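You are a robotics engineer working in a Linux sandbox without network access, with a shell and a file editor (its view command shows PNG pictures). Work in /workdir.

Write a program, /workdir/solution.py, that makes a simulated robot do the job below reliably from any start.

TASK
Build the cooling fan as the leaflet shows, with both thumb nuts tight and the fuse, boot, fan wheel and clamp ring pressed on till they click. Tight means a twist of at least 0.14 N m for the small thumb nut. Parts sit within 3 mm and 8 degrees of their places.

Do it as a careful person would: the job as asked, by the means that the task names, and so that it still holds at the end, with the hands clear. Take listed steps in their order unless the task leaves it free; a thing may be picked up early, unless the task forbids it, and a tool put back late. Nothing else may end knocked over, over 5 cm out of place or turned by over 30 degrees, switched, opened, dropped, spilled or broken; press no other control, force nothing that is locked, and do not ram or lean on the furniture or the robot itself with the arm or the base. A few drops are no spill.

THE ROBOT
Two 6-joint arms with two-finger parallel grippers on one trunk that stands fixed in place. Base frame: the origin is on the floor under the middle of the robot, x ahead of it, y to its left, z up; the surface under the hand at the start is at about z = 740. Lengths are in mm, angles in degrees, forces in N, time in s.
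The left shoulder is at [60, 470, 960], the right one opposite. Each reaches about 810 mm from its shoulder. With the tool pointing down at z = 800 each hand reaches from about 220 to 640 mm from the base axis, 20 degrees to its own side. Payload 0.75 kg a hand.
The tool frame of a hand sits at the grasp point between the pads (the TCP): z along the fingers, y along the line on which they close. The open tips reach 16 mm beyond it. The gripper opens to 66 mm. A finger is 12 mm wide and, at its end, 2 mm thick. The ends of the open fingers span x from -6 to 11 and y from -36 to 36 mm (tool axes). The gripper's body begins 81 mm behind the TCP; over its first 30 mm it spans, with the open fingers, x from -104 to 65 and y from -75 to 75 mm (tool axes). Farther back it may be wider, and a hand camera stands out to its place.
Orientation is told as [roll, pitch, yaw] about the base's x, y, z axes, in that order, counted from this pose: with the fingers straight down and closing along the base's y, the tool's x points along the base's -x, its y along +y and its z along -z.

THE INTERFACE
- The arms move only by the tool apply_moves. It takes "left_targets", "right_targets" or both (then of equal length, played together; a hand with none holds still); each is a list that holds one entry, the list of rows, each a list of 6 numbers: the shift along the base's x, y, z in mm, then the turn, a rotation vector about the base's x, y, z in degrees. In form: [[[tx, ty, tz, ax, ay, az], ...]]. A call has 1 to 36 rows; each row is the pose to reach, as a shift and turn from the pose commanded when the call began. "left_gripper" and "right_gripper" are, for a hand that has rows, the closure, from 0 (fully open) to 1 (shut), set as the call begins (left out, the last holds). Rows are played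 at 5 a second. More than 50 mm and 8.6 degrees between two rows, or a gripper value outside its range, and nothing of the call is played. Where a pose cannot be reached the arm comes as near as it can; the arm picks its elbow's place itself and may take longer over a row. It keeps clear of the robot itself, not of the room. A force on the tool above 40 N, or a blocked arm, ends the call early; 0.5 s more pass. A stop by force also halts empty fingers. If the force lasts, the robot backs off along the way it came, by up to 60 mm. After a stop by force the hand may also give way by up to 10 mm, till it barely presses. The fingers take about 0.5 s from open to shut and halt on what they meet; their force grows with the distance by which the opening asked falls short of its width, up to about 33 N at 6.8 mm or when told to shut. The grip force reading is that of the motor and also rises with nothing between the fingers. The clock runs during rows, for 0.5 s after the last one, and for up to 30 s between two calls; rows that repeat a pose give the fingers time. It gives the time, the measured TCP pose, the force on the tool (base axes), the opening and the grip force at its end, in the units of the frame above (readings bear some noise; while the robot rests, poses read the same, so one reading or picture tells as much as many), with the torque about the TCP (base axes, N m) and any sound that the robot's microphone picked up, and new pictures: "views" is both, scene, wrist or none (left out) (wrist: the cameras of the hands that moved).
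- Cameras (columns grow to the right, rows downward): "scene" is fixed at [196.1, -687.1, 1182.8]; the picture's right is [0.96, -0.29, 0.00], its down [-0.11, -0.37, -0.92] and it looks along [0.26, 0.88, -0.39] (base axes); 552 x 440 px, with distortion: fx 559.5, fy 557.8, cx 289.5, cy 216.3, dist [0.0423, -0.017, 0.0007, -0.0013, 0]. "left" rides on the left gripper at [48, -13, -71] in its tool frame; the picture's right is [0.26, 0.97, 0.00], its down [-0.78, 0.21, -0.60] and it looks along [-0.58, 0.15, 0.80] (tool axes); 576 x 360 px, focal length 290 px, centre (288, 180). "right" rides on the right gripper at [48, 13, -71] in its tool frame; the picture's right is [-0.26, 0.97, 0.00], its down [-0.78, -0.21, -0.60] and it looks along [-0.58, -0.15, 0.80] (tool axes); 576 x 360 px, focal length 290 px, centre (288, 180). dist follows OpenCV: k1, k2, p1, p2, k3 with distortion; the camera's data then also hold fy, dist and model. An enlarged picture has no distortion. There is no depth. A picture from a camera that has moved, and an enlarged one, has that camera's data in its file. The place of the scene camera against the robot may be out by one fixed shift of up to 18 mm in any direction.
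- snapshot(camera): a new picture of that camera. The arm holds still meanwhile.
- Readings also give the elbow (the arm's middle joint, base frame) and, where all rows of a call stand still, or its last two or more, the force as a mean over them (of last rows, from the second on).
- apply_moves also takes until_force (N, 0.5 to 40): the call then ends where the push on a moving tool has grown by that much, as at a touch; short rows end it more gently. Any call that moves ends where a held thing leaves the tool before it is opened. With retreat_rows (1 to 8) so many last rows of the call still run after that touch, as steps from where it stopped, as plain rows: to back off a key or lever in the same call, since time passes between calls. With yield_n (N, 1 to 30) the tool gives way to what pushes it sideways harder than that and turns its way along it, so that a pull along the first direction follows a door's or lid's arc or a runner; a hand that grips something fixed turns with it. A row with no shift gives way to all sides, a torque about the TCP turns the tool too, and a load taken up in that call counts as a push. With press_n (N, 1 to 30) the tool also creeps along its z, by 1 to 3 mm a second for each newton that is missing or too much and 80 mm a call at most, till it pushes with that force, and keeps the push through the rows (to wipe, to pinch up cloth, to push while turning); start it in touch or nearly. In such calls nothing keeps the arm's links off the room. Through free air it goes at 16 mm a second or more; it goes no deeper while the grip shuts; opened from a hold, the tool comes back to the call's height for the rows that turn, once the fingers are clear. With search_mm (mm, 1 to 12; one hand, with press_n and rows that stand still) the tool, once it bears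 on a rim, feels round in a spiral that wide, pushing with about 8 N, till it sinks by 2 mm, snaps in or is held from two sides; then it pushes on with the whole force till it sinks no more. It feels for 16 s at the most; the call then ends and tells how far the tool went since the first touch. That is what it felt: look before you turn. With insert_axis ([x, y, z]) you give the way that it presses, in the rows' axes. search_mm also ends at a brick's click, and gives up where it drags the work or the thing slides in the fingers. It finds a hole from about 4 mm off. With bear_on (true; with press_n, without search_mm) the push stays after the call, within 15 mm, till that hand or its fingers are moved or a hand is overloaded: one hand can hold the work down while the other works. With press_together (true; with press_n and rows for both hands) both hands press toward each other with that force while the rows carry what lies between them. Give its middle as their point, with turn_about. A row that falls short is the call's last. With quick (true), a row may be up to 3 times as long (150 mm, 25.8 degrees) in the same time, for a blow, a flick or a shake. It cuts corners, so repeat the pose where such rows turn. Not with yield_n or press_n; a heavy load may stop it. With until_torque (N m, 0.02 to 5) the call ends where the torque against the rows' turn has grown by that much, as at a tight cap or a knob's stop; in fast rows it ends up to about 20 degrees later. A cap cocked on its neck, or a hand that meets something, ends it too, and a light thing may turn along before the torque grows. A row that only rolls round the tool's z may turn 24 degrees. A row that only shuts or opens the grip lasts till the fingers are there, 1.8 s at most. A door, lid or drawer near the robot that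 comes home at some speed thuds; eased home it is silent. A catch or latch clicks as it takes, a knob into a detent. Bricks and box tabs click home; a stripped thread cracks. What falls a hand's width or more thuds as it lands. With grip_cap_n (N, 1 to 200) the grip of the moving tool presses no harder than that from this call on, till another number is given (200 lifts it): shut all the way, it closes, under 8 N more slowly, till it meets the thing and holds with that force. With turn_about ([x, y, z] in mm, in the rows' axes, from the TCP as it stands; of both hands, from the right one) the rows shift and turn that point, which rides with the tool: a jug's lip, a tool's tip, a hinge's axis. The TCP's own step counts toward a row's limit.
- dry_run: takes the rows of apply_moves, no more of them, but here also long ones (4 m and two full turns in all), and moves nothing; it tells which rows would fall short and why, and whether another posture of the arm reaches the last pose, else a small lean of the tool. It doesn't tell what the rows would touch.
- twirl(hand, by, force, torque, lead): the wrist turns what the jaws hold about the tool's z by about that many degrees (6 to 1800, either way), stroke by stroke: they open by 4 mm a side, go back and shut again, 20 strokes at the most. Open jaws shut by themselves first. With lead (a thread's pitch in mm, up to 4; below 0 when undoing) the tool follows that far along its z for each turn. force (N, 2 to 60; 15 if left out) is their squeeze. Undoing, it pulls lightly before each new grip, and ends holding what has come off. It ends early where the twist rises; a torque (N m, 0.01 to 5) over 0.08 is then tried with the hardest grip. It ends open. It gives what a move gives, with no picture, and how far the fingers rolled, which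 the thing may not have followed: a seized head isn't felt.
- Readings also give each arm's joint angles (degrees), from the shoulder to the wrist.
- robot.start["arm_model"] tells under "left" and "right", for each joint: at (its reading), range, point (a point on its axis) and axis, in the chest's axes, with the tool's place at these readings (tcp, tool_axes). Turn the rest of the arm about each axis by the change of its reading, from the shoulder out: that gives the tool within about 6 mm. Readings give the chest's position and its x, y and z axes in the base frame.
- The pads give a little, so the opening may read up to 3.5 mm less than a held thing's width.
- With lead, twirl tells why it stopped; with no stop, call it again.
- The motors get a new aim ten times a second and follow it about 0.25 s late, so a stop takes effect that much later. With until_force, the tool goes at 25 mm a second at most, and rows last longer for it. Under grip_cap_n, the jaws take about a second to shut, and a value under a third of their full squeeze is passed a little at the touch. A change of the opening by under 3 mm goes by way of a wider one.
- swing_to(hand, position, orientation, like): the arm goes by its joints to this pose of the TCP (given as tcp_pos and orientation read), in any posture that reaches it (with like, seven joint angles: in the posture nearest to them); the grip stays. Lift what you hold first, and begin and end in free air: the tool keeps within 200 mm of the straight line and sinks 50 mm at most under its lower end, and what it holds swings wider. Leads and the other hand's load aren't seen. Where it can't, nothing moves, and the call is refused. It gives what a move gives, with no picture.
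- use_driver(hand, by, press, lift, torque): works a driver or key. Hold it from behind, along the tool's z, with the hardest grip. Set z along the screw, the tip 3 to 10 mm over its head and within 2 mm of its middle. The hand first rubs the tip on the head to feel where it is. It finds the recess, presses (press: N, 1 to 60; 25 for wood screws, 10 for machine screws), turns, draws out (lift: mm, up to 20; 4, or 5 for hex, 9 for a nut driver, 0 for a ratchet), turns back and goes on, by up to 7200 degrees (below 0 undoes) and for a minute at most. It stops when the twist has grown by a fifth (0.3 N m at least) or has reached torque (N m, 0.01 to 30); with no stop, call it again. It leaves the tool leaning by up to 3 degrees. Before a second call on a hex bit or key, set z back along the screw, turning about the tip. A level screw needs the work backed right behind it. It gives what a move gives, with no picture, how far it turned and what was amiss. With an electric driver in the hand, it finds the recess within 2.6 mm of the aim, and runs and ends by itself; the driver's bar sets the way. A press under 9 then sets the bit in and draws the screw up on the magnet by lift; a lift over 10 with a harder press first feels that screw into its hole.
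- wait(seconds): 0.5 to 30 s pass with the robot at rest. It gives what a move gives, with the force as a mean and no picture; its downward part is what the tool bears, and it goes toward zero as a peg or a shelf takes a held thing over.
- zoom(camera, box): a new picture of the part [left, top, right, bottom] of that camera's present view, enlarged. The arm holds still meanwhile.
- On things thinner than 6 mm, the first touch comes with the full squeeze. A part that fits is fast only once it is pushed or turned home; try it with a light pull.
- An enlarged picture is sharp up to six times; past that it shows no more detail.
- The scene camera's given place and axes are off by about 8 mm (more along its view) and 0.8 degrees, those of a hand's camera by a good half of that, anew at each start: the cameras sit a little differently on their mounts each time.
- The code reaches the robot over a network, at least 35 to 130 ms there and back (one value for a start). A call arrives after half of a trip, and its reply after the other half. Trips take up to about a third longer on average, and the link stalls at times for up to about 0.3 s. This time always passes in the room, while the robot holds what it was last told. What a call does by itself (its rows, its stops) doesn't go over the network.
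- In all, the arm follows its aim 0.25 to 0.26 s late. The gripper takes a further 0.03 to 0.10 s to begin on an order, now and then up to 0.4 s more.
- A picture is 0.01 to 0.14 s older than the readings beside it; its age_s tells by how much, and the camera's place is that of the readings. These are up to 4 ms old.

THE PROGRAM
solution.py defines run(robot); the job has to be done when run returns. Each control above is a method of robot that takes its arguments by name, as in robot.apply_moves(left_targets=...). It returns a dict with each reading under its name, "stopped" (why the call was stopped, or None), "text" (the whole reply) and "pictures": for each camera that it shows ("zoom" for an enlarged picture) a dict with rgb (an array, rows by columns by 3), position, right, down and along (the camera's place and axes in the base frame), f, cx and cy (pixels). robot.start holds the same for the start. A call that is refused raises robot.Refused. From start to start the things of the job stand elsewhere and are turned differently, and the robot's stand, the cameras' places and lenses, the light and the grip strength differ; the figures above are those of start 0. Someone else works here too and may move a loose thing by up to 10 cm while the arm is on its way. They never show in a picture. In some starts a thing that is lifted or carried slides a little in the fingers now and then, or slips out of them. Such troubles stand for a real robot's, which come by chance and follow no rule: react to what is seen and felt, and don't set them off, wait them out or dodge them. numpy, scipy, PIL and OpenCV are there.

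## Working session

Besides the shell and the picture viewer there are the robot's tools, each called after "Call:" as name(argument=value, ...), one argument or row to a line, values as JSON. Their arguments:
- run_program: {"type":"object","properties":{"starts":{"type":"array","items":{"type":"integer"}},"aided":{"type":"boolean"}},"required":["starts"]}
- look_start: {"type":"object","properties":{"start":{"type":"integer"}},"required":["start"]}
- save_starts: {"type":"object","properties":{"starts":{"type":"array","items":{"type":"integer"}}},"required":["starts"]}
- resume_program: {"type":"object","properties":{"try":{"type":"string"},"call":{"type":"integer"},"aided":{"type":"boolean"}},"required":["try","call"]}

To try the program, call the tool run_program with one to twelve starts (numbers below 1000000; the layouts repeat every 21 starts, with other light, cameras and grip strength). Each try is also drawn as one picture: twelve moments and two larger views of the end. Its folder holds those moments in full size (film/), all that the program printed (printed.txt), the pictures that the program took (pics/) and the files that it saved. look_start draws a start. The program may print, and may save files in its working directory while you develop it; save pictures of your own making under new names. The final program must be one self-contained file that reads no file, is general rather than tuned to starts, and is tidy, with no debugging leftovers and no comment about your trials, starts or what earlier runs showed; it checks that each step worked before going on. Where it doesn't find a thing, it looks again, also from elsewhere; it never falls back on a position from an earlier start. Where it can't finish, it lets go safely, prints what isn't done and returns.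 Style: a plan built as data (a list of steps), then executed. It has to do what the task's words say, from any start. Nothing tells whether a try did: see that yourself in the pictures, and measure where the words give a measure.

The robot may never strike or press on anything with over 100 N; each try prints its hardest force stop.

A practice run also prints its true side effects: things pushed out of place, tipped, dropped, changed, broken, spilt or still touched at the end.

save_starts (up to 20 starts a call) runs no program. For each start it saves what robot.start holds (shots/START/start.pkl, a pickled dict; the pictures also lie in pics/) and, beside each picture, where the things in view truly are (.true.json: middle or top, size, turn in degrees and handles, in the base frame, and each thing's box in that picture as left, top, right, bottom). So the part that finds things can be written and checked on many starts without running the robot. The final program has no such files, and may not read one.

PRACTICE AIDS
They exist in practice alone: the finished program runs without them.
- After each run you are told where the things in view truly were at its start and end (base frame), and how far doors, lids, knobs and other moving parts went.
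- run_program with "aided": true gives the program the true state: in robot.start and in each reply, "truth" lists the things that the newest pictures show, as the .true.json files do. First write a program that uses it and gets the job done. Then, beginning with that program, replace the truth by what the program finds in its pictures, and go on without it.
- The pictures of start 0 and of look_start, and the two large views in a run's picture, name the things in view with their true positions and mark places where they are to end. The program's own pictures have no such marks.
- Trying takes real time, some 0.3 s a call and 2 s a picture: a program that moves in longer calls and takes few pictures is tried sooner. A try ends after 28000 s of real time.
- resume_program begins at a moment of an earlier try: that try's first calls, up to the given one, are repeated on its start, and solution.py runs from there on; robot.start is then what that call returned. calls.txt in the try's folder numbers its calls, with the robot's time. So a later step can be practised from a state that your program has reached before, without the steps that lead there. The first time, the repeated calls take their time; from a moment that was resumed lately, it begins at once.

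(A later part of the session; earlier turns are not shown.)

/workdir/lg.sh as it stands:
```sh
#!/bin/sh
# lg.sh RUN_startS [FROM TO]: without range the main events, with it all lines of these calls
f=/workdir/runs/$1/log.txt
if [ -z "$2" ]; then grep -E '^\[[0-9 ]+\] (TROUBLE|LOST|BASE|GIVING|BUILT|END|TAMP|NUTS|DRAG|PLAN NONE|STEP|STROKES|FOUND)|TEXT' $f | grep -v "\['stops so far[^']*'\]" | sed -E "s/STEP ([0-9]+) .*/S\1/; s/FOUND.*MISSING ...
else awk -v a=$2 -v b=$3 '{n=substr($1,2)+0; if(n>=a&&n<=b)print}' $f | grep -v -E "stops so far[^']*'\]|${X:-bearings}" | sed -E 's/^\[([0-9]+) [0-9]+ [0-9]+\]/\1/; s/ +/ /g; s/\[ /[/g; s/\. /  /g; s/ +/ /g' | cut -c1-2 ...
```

```bash
cd /workdir; for r in 034_start4 035_start7 035_start9 023_start0 022_start8; do echo -n "$r: "; grep -E "grip 0.0 -> 2[01]" runs/$r/log.txt 2>/dev/null | awk '$8>10{printf "%s/%s ",$7,$8}'; echo; done; X="bearings|travel|glide|CHECK" ./lg.sh 035_start7 313 382 | cut -c1-120 | grep -v "^[0-9]* refit.*xx" | awk '/edge|wiggle/{printf "%s(%s,%s,%s)%s ", substr($2,1,1),$3,$4,$5,($2=="edge"?$9:$6); next} {print "\n" $0}' | tr -d '[]'; X="bearings|travel|glide|CHECK" ./lg.sh 035_start9 370 402 | cut -c1-120 | awk '/edge|wiggle/{printf "%s(%s,%s,%s)%s ", substr($2,1,1),$3,$4,$5,($2=="edge"?$9:$6); next} {print "\n" $0}' | tr -d '[]'
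```

```text
034_start4: 20.6/27.8 20.9/28.0 
035_start7: 20.9/22.6 20.7/23.0 
035_start9: 20.5/31.9 20.5/31.1 
023_start0: 
022_start8: 

313 PLAN stator -162 65 50. T5 left (26, 0, 21.3) az -4 lean 4 -> -220 186 -8. T11 az 90 lean 11 -47 30 107 10 51 3

317 refit o026 stator sc 0.69 sh 0.82 gr -2.7 -218.1 187.4 23.6 tilt 11 -0.2 -10.9 yaw 90.2 moved -0.2 0.8 1.7 0.4 
e(-219.7,185.7,-4.8) e(-219.5,185.6,-4.9) 
322 grip 44.6 -> 44.7 0.1 moved -0.1 -0 0.2 0 0.1 0.1

326 refit o027 stator sc 0.68 sh 0.94 gr 0.8 -219.5 184.4 -7.8 tilt 11 -0.2 -10.9 yaw 89.7 moved -0.1 -1.1 0.4 -0.1

327 PLAN stator -219 199 7. T11 left (26, 0, 21.3) az 89 lean 50 -> -11 -1 40. T0 az 0 lean 40 -51 65 36 37 55 115.

331 refit o028 stator sc 0.73 sh 1.00 gr 0.8 -219.3 184.6 -8  tilt 11 0.2 -10.6 yaw 89.6 moved 0.3 0.2 -0.1 -0.3 0.

334 refit o029 stator sc 0.70 sh 0.90 gr 0.7 -219.5 184.3 -7.5 tilt 11 -0.1 -10.9 yaw 89.5 moved -0.2 -0.3 0.5 0 -0
e(-219.3,204.4,19.6)p0 e(-219,205.9,19.6)p0 e(-218.9,207,19.5) e(-219.5,205.8,19.7)p0 
340 grip 0.0 -> 39.6 3.7 moved -0.5 -1.3 -0.1 -0 -0.3 -0.3

341 grip 0.0 -> 37.6 23.8 moved -0 0.2 0.1 -0 -0 0 

345 refit o030 stator sc 0.71 sh 0.79 gr 1.8 -220.1 185.7 24.4 tilt 10 0.4 -9.9 yaw 89.6 moved 0 1 -0.5 -1 0.6 -0.4

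346 PLAN stator -220 200 39. T10 left (26, 0, 21.3) az 87 lean 51 -> -11 -1 40. T0 az -2 lean 41 -51 62 44 40 50 11

353 BASE MOVED 3.3 -0.3 0  tilt 0 0 0. yaw -0.2

353 refit o031 stator sc 0.62 sh 0.78 gr 1.5 -10.1 1.7 103.4 tilt 1 -0.3 0.7 yaw 0.6 moved 0.2 -0.2 -0.2 -0.6 -0.3 
e(-8.9,-0.5,95.8)p0 e(-9.5,0.2,90.4)p0 
359 refit o032 stator sc 0.63 sh 0.78 gr -0.8 -9.5 0.2 89.2 tilt 0 0 -0. yaw -0.6 moved -0 -0.2 0.6 0.1 0.3 -0.2 T
e(-8.3,-1.2,88.4)p0 e(-8.3,2.1,84.6)p0 e(-8.8,-1.7,83.8)p0 e(-9.4,0.2,80.7)p0 e(-9.3,0.2,77.1) 
367 refit o033 stator sc 0.66 sh 0.78 gr -0.9 -9.1 0.4 77.7 tilt 1 1 0. yaw -0.4 moved -0.4 0.2 0.6 -0 1 -0.2 TRUE
e(-8.6,-0.1,75.3)p0 e(-8.6,-1,73.9)p0 e(-8.3,0.3,72.1)p0 e(-8.8,-0.6,67.8)p0 e(-8.5,-1,68.2)p0 e(-9.1,0.1,63.8)p0 e(-9.5,0.2,58.4)p0 
376 grip 44.6 -> 44.7 0.0 moved 1 -0.7 3.1 -0 -0.3 0 

382 BASE MOVED 1.1 -0.1 0  tilt 0 0 0. yaw 0.4

382 refit o034 stator sc 0.53 sh 0.95 gr 2.5 -10.5 0.2 40.2 tilt 1 -0.8 1  yaw -0.2 moved -1.8 0.5 0.2 -1 -0.8 -0 

382 check_seat -> 1.2926753308588061

382 STEP 6 set the rotor into the stator

370 PLAN stator -223 36 42. T11 right (26, 0, 21.3) az 119 lean 46 -> -28 18 40. T0 az 3 lean 35 50 62 40 -34 57 60

378 refit o031 stator sc 0.75 sh 0.88 gr -0.7 -29.5 17.3 103.9 tilt 0 0.4 0.1 yaw 4.1 moved 1.1 -0.2 -1.1 0 0.3 0.1
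e(-29.4,17.2,89.5)p0 
382 refit o032 stator sc 0.72 sh 0.88 gr -0.2 -30 17.3 89.5 tilt 1 0.7 0.3 yaw 3.3 moved 0.1 -0.1 0.1 0.2 0.1 -0.1
e(-29.6,17.4,87)-0.4 e(-28.5,18.4,87.1)p0 e(-28.1,17.9,83.7)p0 e(-28.7,17.1,78)-0.7 
389 refit o033 stator sc 0.72 sh 0.88 gr 0.1 -28.7 17.2 77.5 tilt 1 0.6 0.6 yaw 3.2 moved 0.1 0 -0.1 0 0 0.1 TRUE 
e(-27.8,19,76.9)p0 e(-28.7,17.3,71)-0.2 e(-28.3,17.3,69.9)p0 e(-27.8,17.5,63.4)p0 e(-28.1,18.4,52.5)p0 
396 grip 44.5 -> 44.6 0.1 moved 0.2 -0 0.2 0.1 -0.1 -0.1

402 refit o034 stator sc 0.69 sh 0.98 gr -0.3 -28.8 17.9 40.1 tilt 1 -0.5 -0.2 yaw 3.6 moved -0.4 0.1 0.1 0.2 -0.5 

402 check_seat -> 0.6531805021005255

402 STEP 6 set the rotor into the stator
```

```bash
cd /workdir; wc -l src/*.py; cat src/85_nuts.py
```

```text
    98 src/10_geom.py
   177 src/20_shape.py
   204 src/30_parts.py
    87 src/35_hand.py
   231 src/40_vision.py
   293 src/50_arm.py
   274 src/60_world.py
   216 src/65_plan.py
   319 src/70_find.py
   231 src/75_take.py
    78 src/78_bench.py
   214 src/80_skills.py
    72 src/85_nuts.py
    85 src/90_run.py
  2579 total

# ---------------------------------------------------------------------------
# Running a nut down: the hand swings about the stud, stroke by stroke
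# ---------------------------------------------------------------------------

KNURL = NUT.pinches[0]
NUT_OPENING = KNURL.width + 7
STROKE_STEP = 7.5
PITCH = 0.8
THREAD = 360 * 5 / PITCH
# The twist that is asked for, and what the joints' friction adds to its reading.
STIFF = 0.14 + 0.06


def plan_strokes(world, part, seat):
    """The arm and the tool poses, in the seated nut's frame, of the best clockwise stroke."""
    cloud, options = world.obstacles(part), []
    cloud = cloud[cloud[:, 2] > 40]
    for arm, lean in itertools.product(world.arms, range(0, 66, 5)):
        arc = np.array([shift(KNURL.point) @ leaning(azimuth, lean) @ inv(PADS) for azimuth in np.arange(360, 0, -STROKE_STEP)])
        joints = arm.joints_for(seat @ arc)
        free = (joint_margin(joints) > 6) & (abs(joints - np.roll(joints, 1, 0)).max(1) < 2 * STROKE_STEP)
        free[free] = [min(gap(arm.shape(NUT_OPENING), seat @ tool, cloud)) > 2 for tool in arc[free]]
        for usable, run in itertools.groupby(np.tile(np.arange(len(arc)), 2), free.__getitem__):
            run = list(run)
            spare = max(len(run) - 25, 0)
            run = run[spare // 2:len(run) - (spare + 1) // 2]
            if usable and len(run) > 3:
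                options.append((len(run) * (1 - lean / 160), arm, arc[run]))
    if not options:
        raise Trouble("there is no room to turn the nut")
    return max(options, key=lambda option: option[0])[1:]


def tighten(world, step):
    """Turn a nut till it is seen to be down and felt to be stiff. The fingers slip on it well over the twist that is asked for."""
    seat = world.base @ step.seat
    nut = min((part for part in world.parts if part.kind is NUT), key=lambda part: norm(part.middle - seat[:3, 3]))
    arm, arc = plan_strokes(world, nut, seat)
    sweep, twists = STROKE_STEP * (len(arc) - 1), []

    def tools():
        return placed(seat, nut.pose[:3, 3]) @ arc

    def look():
        pictures = world.look((arm, nut.cloud, 15))
        on_stud = placed(seat, np.r_[(world.base @ step.seat)[:2, 3], nut.pose[2, 3]])
        fit = refit(world, nut, pictures, 3, Fit(on_stud, information=sureness((0.5, 0.5, 1), 0.3)))
        if fit.score < 0.36 or norm((fit.pose - on_stud)[:2, 3]) > 2.5:
            raise Trouble("the thumb nut isn't seen on its stud")
        nut.pose = fit.pose

    travel(world, arm.other, home(arm.other))
    travel(world, arm, arm.joints_for(backed(tools()[0], HOVER)), NUT_OPENING)
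    look()
    arm.glide(tools()[0], 10)
    while nut.turned < 2 * THREAD:
        arm.settle(tools()[0] @ PADS, PADS, 1.8, 2, np.array([1, 1, 0.7, 0.2, 0.2, 0.1]))
        joints = arm.joints_for(tools())
        arm.follow([arm.joints, arm.joints, *joint_path(joints, 110)], 0, True, quick=True)
        if abs(arm.width - KNURL.width + 1) > 2.5:
            raise Trouble("the fingers missed the thumb nut")
        twists.append(arm.torque[2])
        nut.turned += sweep
        nut.pose = upright(nut.pose, max(nut.pose[2, 3] - PITCH * sweep / 360, seat[2, 3]))
        arm.follow([arm.joints, *joint_path(joints[::-1], 110)], NUT_OPENING, quick=True)
        if len(twists) % 4 == 0:
            look()
        if nut.pose[2, 3] - seat[2, 3] < 1.5 and sum(twist > STIFF for twist in twists[-4:]) > 2:
            arm.glide(backed(arm.pose, HOVER))
            return True
    raise Trouble("the thumb nut doesn't get tight", np.inf)
```

```bash
cd /workdir; cat src/90_run.py; cat src/75_take.py
```

```text
# ---------------------------------------------------------------------------
# The plan, as the leaflet shows it
# ---------------------------------------------------------------------------

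PLAN = [
    Step("find the fan's base", get_ready),
    Step("put a grommet on the left stud", fit_part, GROMMET, shift(AXIS_X, STUD_Y, 18), (67,), 14, slides=8),
    Step("put a grommet on the right stud", fit_part, GROMMET, shift(AXIS_X, -STUD_Y, 18), (67,), 14, slides=8),
    Step("put the silver bracket on the studs", fit_part, SILVER, shift(AXIS_X, 0, 28), (57, 42), 8, slides=24),
    Step("bring the work within easy reach", arrange_bench, optional=True),
    Step("put the stator on the studs", fit_part, STATOR, shift(AXIS_X, 0, 40), (45, 30), 6.5, slides=20),
    Step("set the rotor into the stator", fit_part, ROTOR, shift(AXIS_X, 0, 29.5), (17,), 6.5, slides=4),
    Step("put the collar on the shaft", fit_part, COLLAR, shift(AXIS_X, 0, 56.4), (55,), 8, slides=30),
    Step("put the gold bracket on", fit_part, GOLD, shift(AXIS_X, 0, 56), (46, 29, 14), 8, slides=4),
    Step("start a thumb nut on the left stud", fit_part, NUT, shift(AXIS_X, STUD_Y, 79), (6,), 6.5),
    Step("tighten the left thumb nut", tighten, NUT, shift(AXIS_X, STUD_Y, 74)),
    Step("start a thumb nut on the right stud", fit_part, NUT, shift(AXIS_X, -STUD_Y, 79), (6,), 6.5),
    Step("tighten the right thumb nut", tighten, NUT, shift(AXIS_X, -STUD_Y, 74)),
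    Step("press the fuse on the left tab", fit_part, FUSE, shift(26, 11, 64), (7,), 10, slides=4, clicks=True),
    Step("press the boot on the right tab", fit_part, BOOT, shift(26, -11, 64), (7,), 10, slides=4, clicks=True),
    Step("press the fan wheel on the shaft", fit_part, WHEEL, shift(AXIS_X, 0, 90), (22,), 10, clicks=True),
    Step("press the clamp ring on the wheel", fit_part, RING, shift(AXIS_X, 0, 122), (9,), 10, clicks=True),
]


def recover(world):
    """Come clear of the bench, and see whether the hands still hold what they did."""
    world.pause(1.0)
    for arm in world.arms:
        for attempt in range(8):
            if arm.part and arm.width < SHUT:
                world.lose(arm.part)
                arm.part = None
            if room_at(arm, arm.joints, arm.width, world.obstacles()) > 14:
                break
            with contextlib.suppress(Trouble):
                if not arm.part and attempt == 0 and arm.width > SHUT:
                    arm.grip(arm.width + 6, grip_cap_n=200)
                arm.glide(shift(0, 0, 14) @ arm.pose if arm.part else backed(arm.pose, 14), 6)
        if not arm.order_is_known:
            with contextlib.suppress(Trouble):
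                arm.swing_to(raised(arm, arm.joints, arm.pose[2, 3] + 20))


def carry_out(world, step):
    """Work on a step till it is done; gives the last trouble if there has been too much of it."""
    patience, trouble = 12.0, Trouble("it takes too long")
    for arm in world.arms:
        arm.clicks = 0
    while patience > 0:
        patience -= 0.15
        try:
            if step.action(world, step):
                return None
        except Trouble as error:
            patience, trouble = patience - error.weight, error
            recover(world)
    return trouble


def withdraw(world):
    """Put down what is held and take the hands clear."""
    for arm in world.arms:
        for _ in range(3):
            try:
                if arm.part:
                    put_away(world, arm)
                travel(world, arm, home(arm))
                break
            except Trouble:
                recover(world)


def run(robot):
    world = World(robot)
    for done, step in enumerate(PLAN):
        trouble = carry_out(world, step)
        if trouble and not step.optional:
            print(f"Giving up, as {trouble}. Not done:", "; ".join(step.task for step in PLAN[done:]))
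            break
    else:
        print("The fan is built.")
    withdraw(world)


# ---------------------------------------------------------------------------
# Taking a part and putting it down
# ---------------------------------------------------------------------------

def read_slot(part, pose, picture, screens):
    """Look for the slot on the ends of a fuse or boot. Gives how the part's frame has to be turned to suit what is seen."""
    x, y = (grid.ravel() for grid in np.meshgrid(*[np.linspace(-3.8, 3.8, 31)] * 2))
    other_end, correction = shift(2 * part.shape.middle[2] * UP) @ turn(0, 180, 0), np.eye(4)
    for end in (np.eye(4), other_end):
        points = apply(pose @ end, np.c_[x, y, x * 0 - 0.2])
        if part.slot_seen or angle_between((pose @ end)[:3, 2], points[0] - picture.eye) > 62 or not picture.shows(points, screens).all():
            continue
        light = picture.colours(points).max(1) + 4
        dark = np.clip(0.85 - light / np.median(light), 0, 0.3)
        if dark[np.hypot(x, y) < 3].mean() > 0.03:
            part.slot_seen = True
            across, along = np.diag(np.cov([x, y], aweights=dark))
            return end @ turn(0, 0, 90 * (across > along))
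        correction = end @ other_end
    return correction


def inspect(world, arm, part, reach):
    """Look closely at a loose part and note how it lies. Gives whether it is there."""
    pictures = world.look((arm, part.cloud, reach))

    def fitted(guess):
        known = Fit(guess.pose, information=loosened(guess.information, 1.5, 2))
        fits = [refit(world, part, pictures, reach, fused(known, rest)) for rest in world.grounded(guess)]
        return fits[-1] if fits[-1].score > fits[0].score - 0.07 else fits[0]

    fit = fitted(part)
    if fit.score < CLEARLY_SEEN:
        fresh = fit_near(world, part.kind, np.r_[part.middle[:2], np.median(world.floor(part.cloud))], pictures, part)
        fresh = fitted(Part(part.kind, fresh.pose)) if fresh.score else fresh
        if fresh.score > fit.score + 0.08:
            fit, part.slot_seen = fresh, False
    if fit.score > 0.36:
        part.pose, part.information = fit.pose, fit.information
        if part.kind.slotted:
            part.pose = part.pose @ read_slot(part, part.pose, pictures[0], world.screens(part))
    return fit.score > 0.36


def keep_in_sight(world, arm, part, reach):
    if not inspect(world, arm, part, reach):
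        world.lose(part)
        raise Trouble(f"the {part.kind.name} isn't where it was", 0.7)


def measure_load(world, arm, viewers):
    """See how the part sits in the hand, in which it may have slid or swung. Gives whether it was seen."""
    part, pads = arm.part, arm.pose @ PADS
    cloud = apply(arm.pose @ arm.held, part.shape.cloud)
    pictures = world.look(*[(viewer, np.vstack([cloud, cloud - 15 * UP]), 7) for viewer in viewers])
    information = sureness((1.2, 0.5 * len(viewers), 1), (1.5, 4, 1.5), arm.pose)
    fit = refit(world, part, pictures, 4, Fit(part.pose, information=information))
    if fit.score < CLEARLY_SEEN:
        swung = [pads @ turn(0, angle, 0) @ inv(pads) @ part.pose for angle in range(-90, 91, 5)]
        turns = [pose for picture in pictures for _, pose in slide(part.shape, swung, picture, 10, 0.9, world.screens(part))[:3]]
        starts = [shift(pads[:3, 3] - (pose @ inv(part.pose) @ pads)[:3, 3]) @ pose for pose in turns]
        moved = best_fit(refit(world, part, pictures, 10, Fit(start, information=information / 6)) for start in starts)
        fit = moved if moved.score > fit.score + 0.04 else fit
    if fit.score > 0.36:
        part.pose, arm.held = fit.pose, inv(arm.pose) @ fit.pose
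    return fit.score > 0.36


def show_foot(world, arm):
    """Hold the foot of a fuse or boot up to the other hand's camera, to see how its slot runs."""
    viewer, part, options = arm.other, arm.part, []
    ways = np.array([turn(0, tilt, 0) @ turn(0, 0, spin) @ inv(arm.held) for tilt in (55, 70, 85) for spin in range(0, 360, 20)])
    for ahead, aside, azimuth in itertools.product((340, 420), (-90, 0, 90), range(10, 140, 20)):
        focus = apply(world.robot_base, (ahead, aside, 980))
        post, tools = aimed(viewer, focus, azimuth * arm.side, 0, 215), shift(focus) @ turn(0, 0, azimuth * arm.side) @ ways
        margins = np.minimum(joint_margin(arm.joints_for(tools)), min(joint_margin(viewer.joints_for(post)), 18))
        options += [(margin + tilt_of(tool @ arm.held) / 10 - norm(arm.joints_for(tool) - arm.joints) / 40, tool, post)
                    for margin, tool in zip(margins, tools) if margin > 2]
    for _, tool, post in sorted(options, key=lambda option: -option[0]):
        foot = apply(tool @ arm.held, 7 * spokes(1, 1))
        if (viewer.view_from(post, FULL_WIDTH).shows(foot, [(arm.shape(), tool)]).all()
                and ball_gap(arm.balls(arm.joints_for(tool)), viewer.balls(viewer.joints_for(post))) > 35):
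            travel(world, arm, arm.joints_for(tool))
            travel(world, viewer, viewer.joints_for(post), FULL_WIDTH, insist=False)
            world.pause()
            picture = viewer.zoom(part.cloud, 12)
            fit = refit(world, part, [picture], 12, Fit(part.pose, information=sureness(4, 3)))
            if fit.score > 0.3:
                arm.held = arm.held @ read_slot(part, fit.pose, picture, ())
            travel(world, viewer, home(viewer), insist=False)
            break
    part.needs_new_hold = not part.slot_seen


def reach_down(arm, tool):
    """Bring the open fingers around a part, ending early where they touch the bench."""
    arm.glide(backed(tool, 3.5), 5)
    free = arm.force[2]
    for _ in range(4):
        if arm.settle(tool @ PADS, PADS, 0.9, 1, np.array([1, 1, 0.8, 0.25, 0.25, 0.2])) < 0.9:
            break
        if arm.force[2] > min(free, 5) + 7:
            tool = shift(0, 0, (arm.pose @ PADS - tool @ PADS)[2, 3] + 0.5) @ tool
            arm.edge_toward(tool @ PADS, PADS, np.array([1, 1, 1, 0.25, 0.25, 0.2]))
            break


def grasp(world, part, move):
    arm, pinch, planned = move.arm, move.hold.pinch, move.start @ move.hold.pose

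    def start():
        return part.kind.twin(part.pose, move.start)

    def look(reach):
        keep_in_sight(world, arm, part, reach)
        change = norm(difference(start() @ move.hold.pose, planned) * (1, 1, 1, 0.7, 0.7, 0.7))
        if change > 14 or change > 2.5 and np.isinf(table_cost(arm, part.kind, move.hold, start(), world.obstacles(part))[0]):
            raise Trouble(f"the {part.kind.name} lies otherwise than it seemed", 0.4)

    travel(world, arm, arm.joints_for(backed(planned, HOVER)), FULL_WIDTH)
    for other in world.resting(part):
        if not other.fitted and gap(arm.shape(move.opening), planned, other.cloud)[1] < 9:
            inspect(world, arm, other, 8)
    look(14)
    arm.glide(backed(start() @ move.hold.pose, 18), width=move.opening)
    look(5)
    part.failed_grips.append(planned)
    reach_down(arm, start() @ move.hold.pose)
    arm.grip(0, grip_cap_n=6)
    arm.grip(0, grip_cap_n=200)
    if not -2.5 < arm.width - pinch.width < 0.4:
        arm.grip(move.opening)
        arm.glide(backed(arm.pose, HOVER))
        part.information = sureness(4, 6)
        keep_in_sight(world, arm, part, 20)
        raise Trouble(f"the fingers missed the {part.kind.name}")
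    part.failed_grips.clear()
    held = inv(arm.pose) @ start()
    arm.part, arm.pinch, arm.held = part, pinch, shift(0, -apply(held, pinch.point)[1], 0) @ held
    part.needs_new_hold = False


def pick(world, part, move):
    arm = move.arm
    grasp(world, part, move)
    others = world.obstacles()
    beneath = others[cKDTree(part.cloud[:, :2]).query(others[:, :2], distance_upper_bound=4)[0] < 4]
    arm.glide(shift(0, 0, max(32, beneath[:, 2].max(initial=0) + 20 - part.cloud[:, 2].min())) @ arm.pose, 10)
    measure_load(world, arm, [arm])


def wiggle(arm, push):
    """Shove the held part to and fro on its studs while bearing down on it."""
    forces = [(3 * x, 3 * y, -push) for x, y in ((1, 0), (-1, 0), (0, 1), (0, -1), (0, 0)) for _ in range(2)]
    arm.follow([arm.joints] * len(forces), touching=True, strain=np.array([arm.strain(arm.held, force) for force in forces]))


def lower(arm, goal, stride, force, threaded=False, astray=np.inf):
    """Lower the held part to a pose, in steps that keep it in line. Gives how far above it the part was stopped."""
    push = 0.0
    while True:
        miss = (goal - arm.pose @ arm.held)[:3, 3]
        if -miss[2] < 0.5 or push > force or ((threaded or push > 3) and norm(miss[:2]) > astray):
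            return -miss[2]
        step = min(2.5 if push else stride, -miss[2])
        if threaded and push > 3:
            wiggle(arm, push)
        else:
            aim = shift(*np.clip(miss[:2], -0.7, 0.7) * (push > 3), -miss[2] - step) @ goal
            arm.edge_toward(aim, arm.held, np.array([1, 1, 0.6, 0.3, 0.3, 0.3]), threaded or push > 0, max(push - 1, 0))
        sunk = (goal - arm.pose @ arm.held)[2, 3] - miss[2]
        push = 1.3 * push + 1.5 if sunk < 0.3 * step else max(0.6 * push - 1.5, 0)


def release(world, arm):
    arm.part.pose, arm.part = arm.pose @ arm.held, None
    opening = arm.width + 7
    for _ in range(3):
        with contextlib.suppress(Stopped):
            arm.follow([arm.joints], touching=True)
            arm.grip(opening)
            break
    arm.glide(backed(arm.pose, HOVER), 12)


def put_down(world, arm, end):
    part, tool = arm.part, end @ inv(arm.held)
    travel(world, arm, arm.joints_for(shift(0, 0, 28) @ tool))
    measure_load(world, arm, [arm])
    if norm(rotvec(part.kind.twin(end, part.pose) @ inv(part.pose))) < 15:
        tool = part.kind.twin(end, part.pose) @ inv(arm.held)
    lowest = np.vstack([apply(tool @ arm.held, part.shape.cloud), apply(tool, arm.shape().cloud)])
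    end = shift(0, 0, (ground(lowest) - lowest[:, 2]).max()) @ tool @ arm.held
    arm.glide(shift(0, 0, 3) @ end @ inv(arm.held), 6)
    lower(arm, shift(0, 0, -3) @ end, 2, 2)
    release(world, arm)
    part.pose, part.information = placed(end, np.r_[part.pose[:2, 3], end[2, 3]]), sureness(2, 3)
    keep_in_sight(world, arm, part, 18)


def put_away(world, arm):
    """Put the held part down on a free spot, however it sits in the hand."""
    tools = np.array([shift(spot + UP * arm.part.shape.radius) @ leaning(heading(spot - arm.shoulder[:3, 3]), lean)
                      for spot in free_spots(world, arm.part) for lean in (0, 15, 30)])
    put_down(world, arm, tools[posture_cost(arm, tools).argmin()] @ arm.held)


def empty_hands(world, but=()):
    for arm in world.arms:
        if arm.part and arm.part not in but:
            put_away(world, arm)


def move_aside(world, part):
    """Bring a loose part to a free spot. Gives whether there was a way."""
    move = plan_move(world, part, None)
    if move:
        pick(world, part, move)
        put_down(world, move.arm, move.end)
    return bool(move)


def make_room(world, part):
    """Move a loose part that keeps the fingers from another one."""
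    tree = cKDTree(part.cloud)
    gaps = {other: tree.query(other.cloud)[0].min() for other in world.resting(part) if not other.fitted}
    if not any(move_aside(world, other) for other in sorted(gaps, key=gaps.get) if gaps[other] < 45):
        world.lose(part)
        raise Trouble(f"there is no way to take the {part.kind.name}", 3)
```

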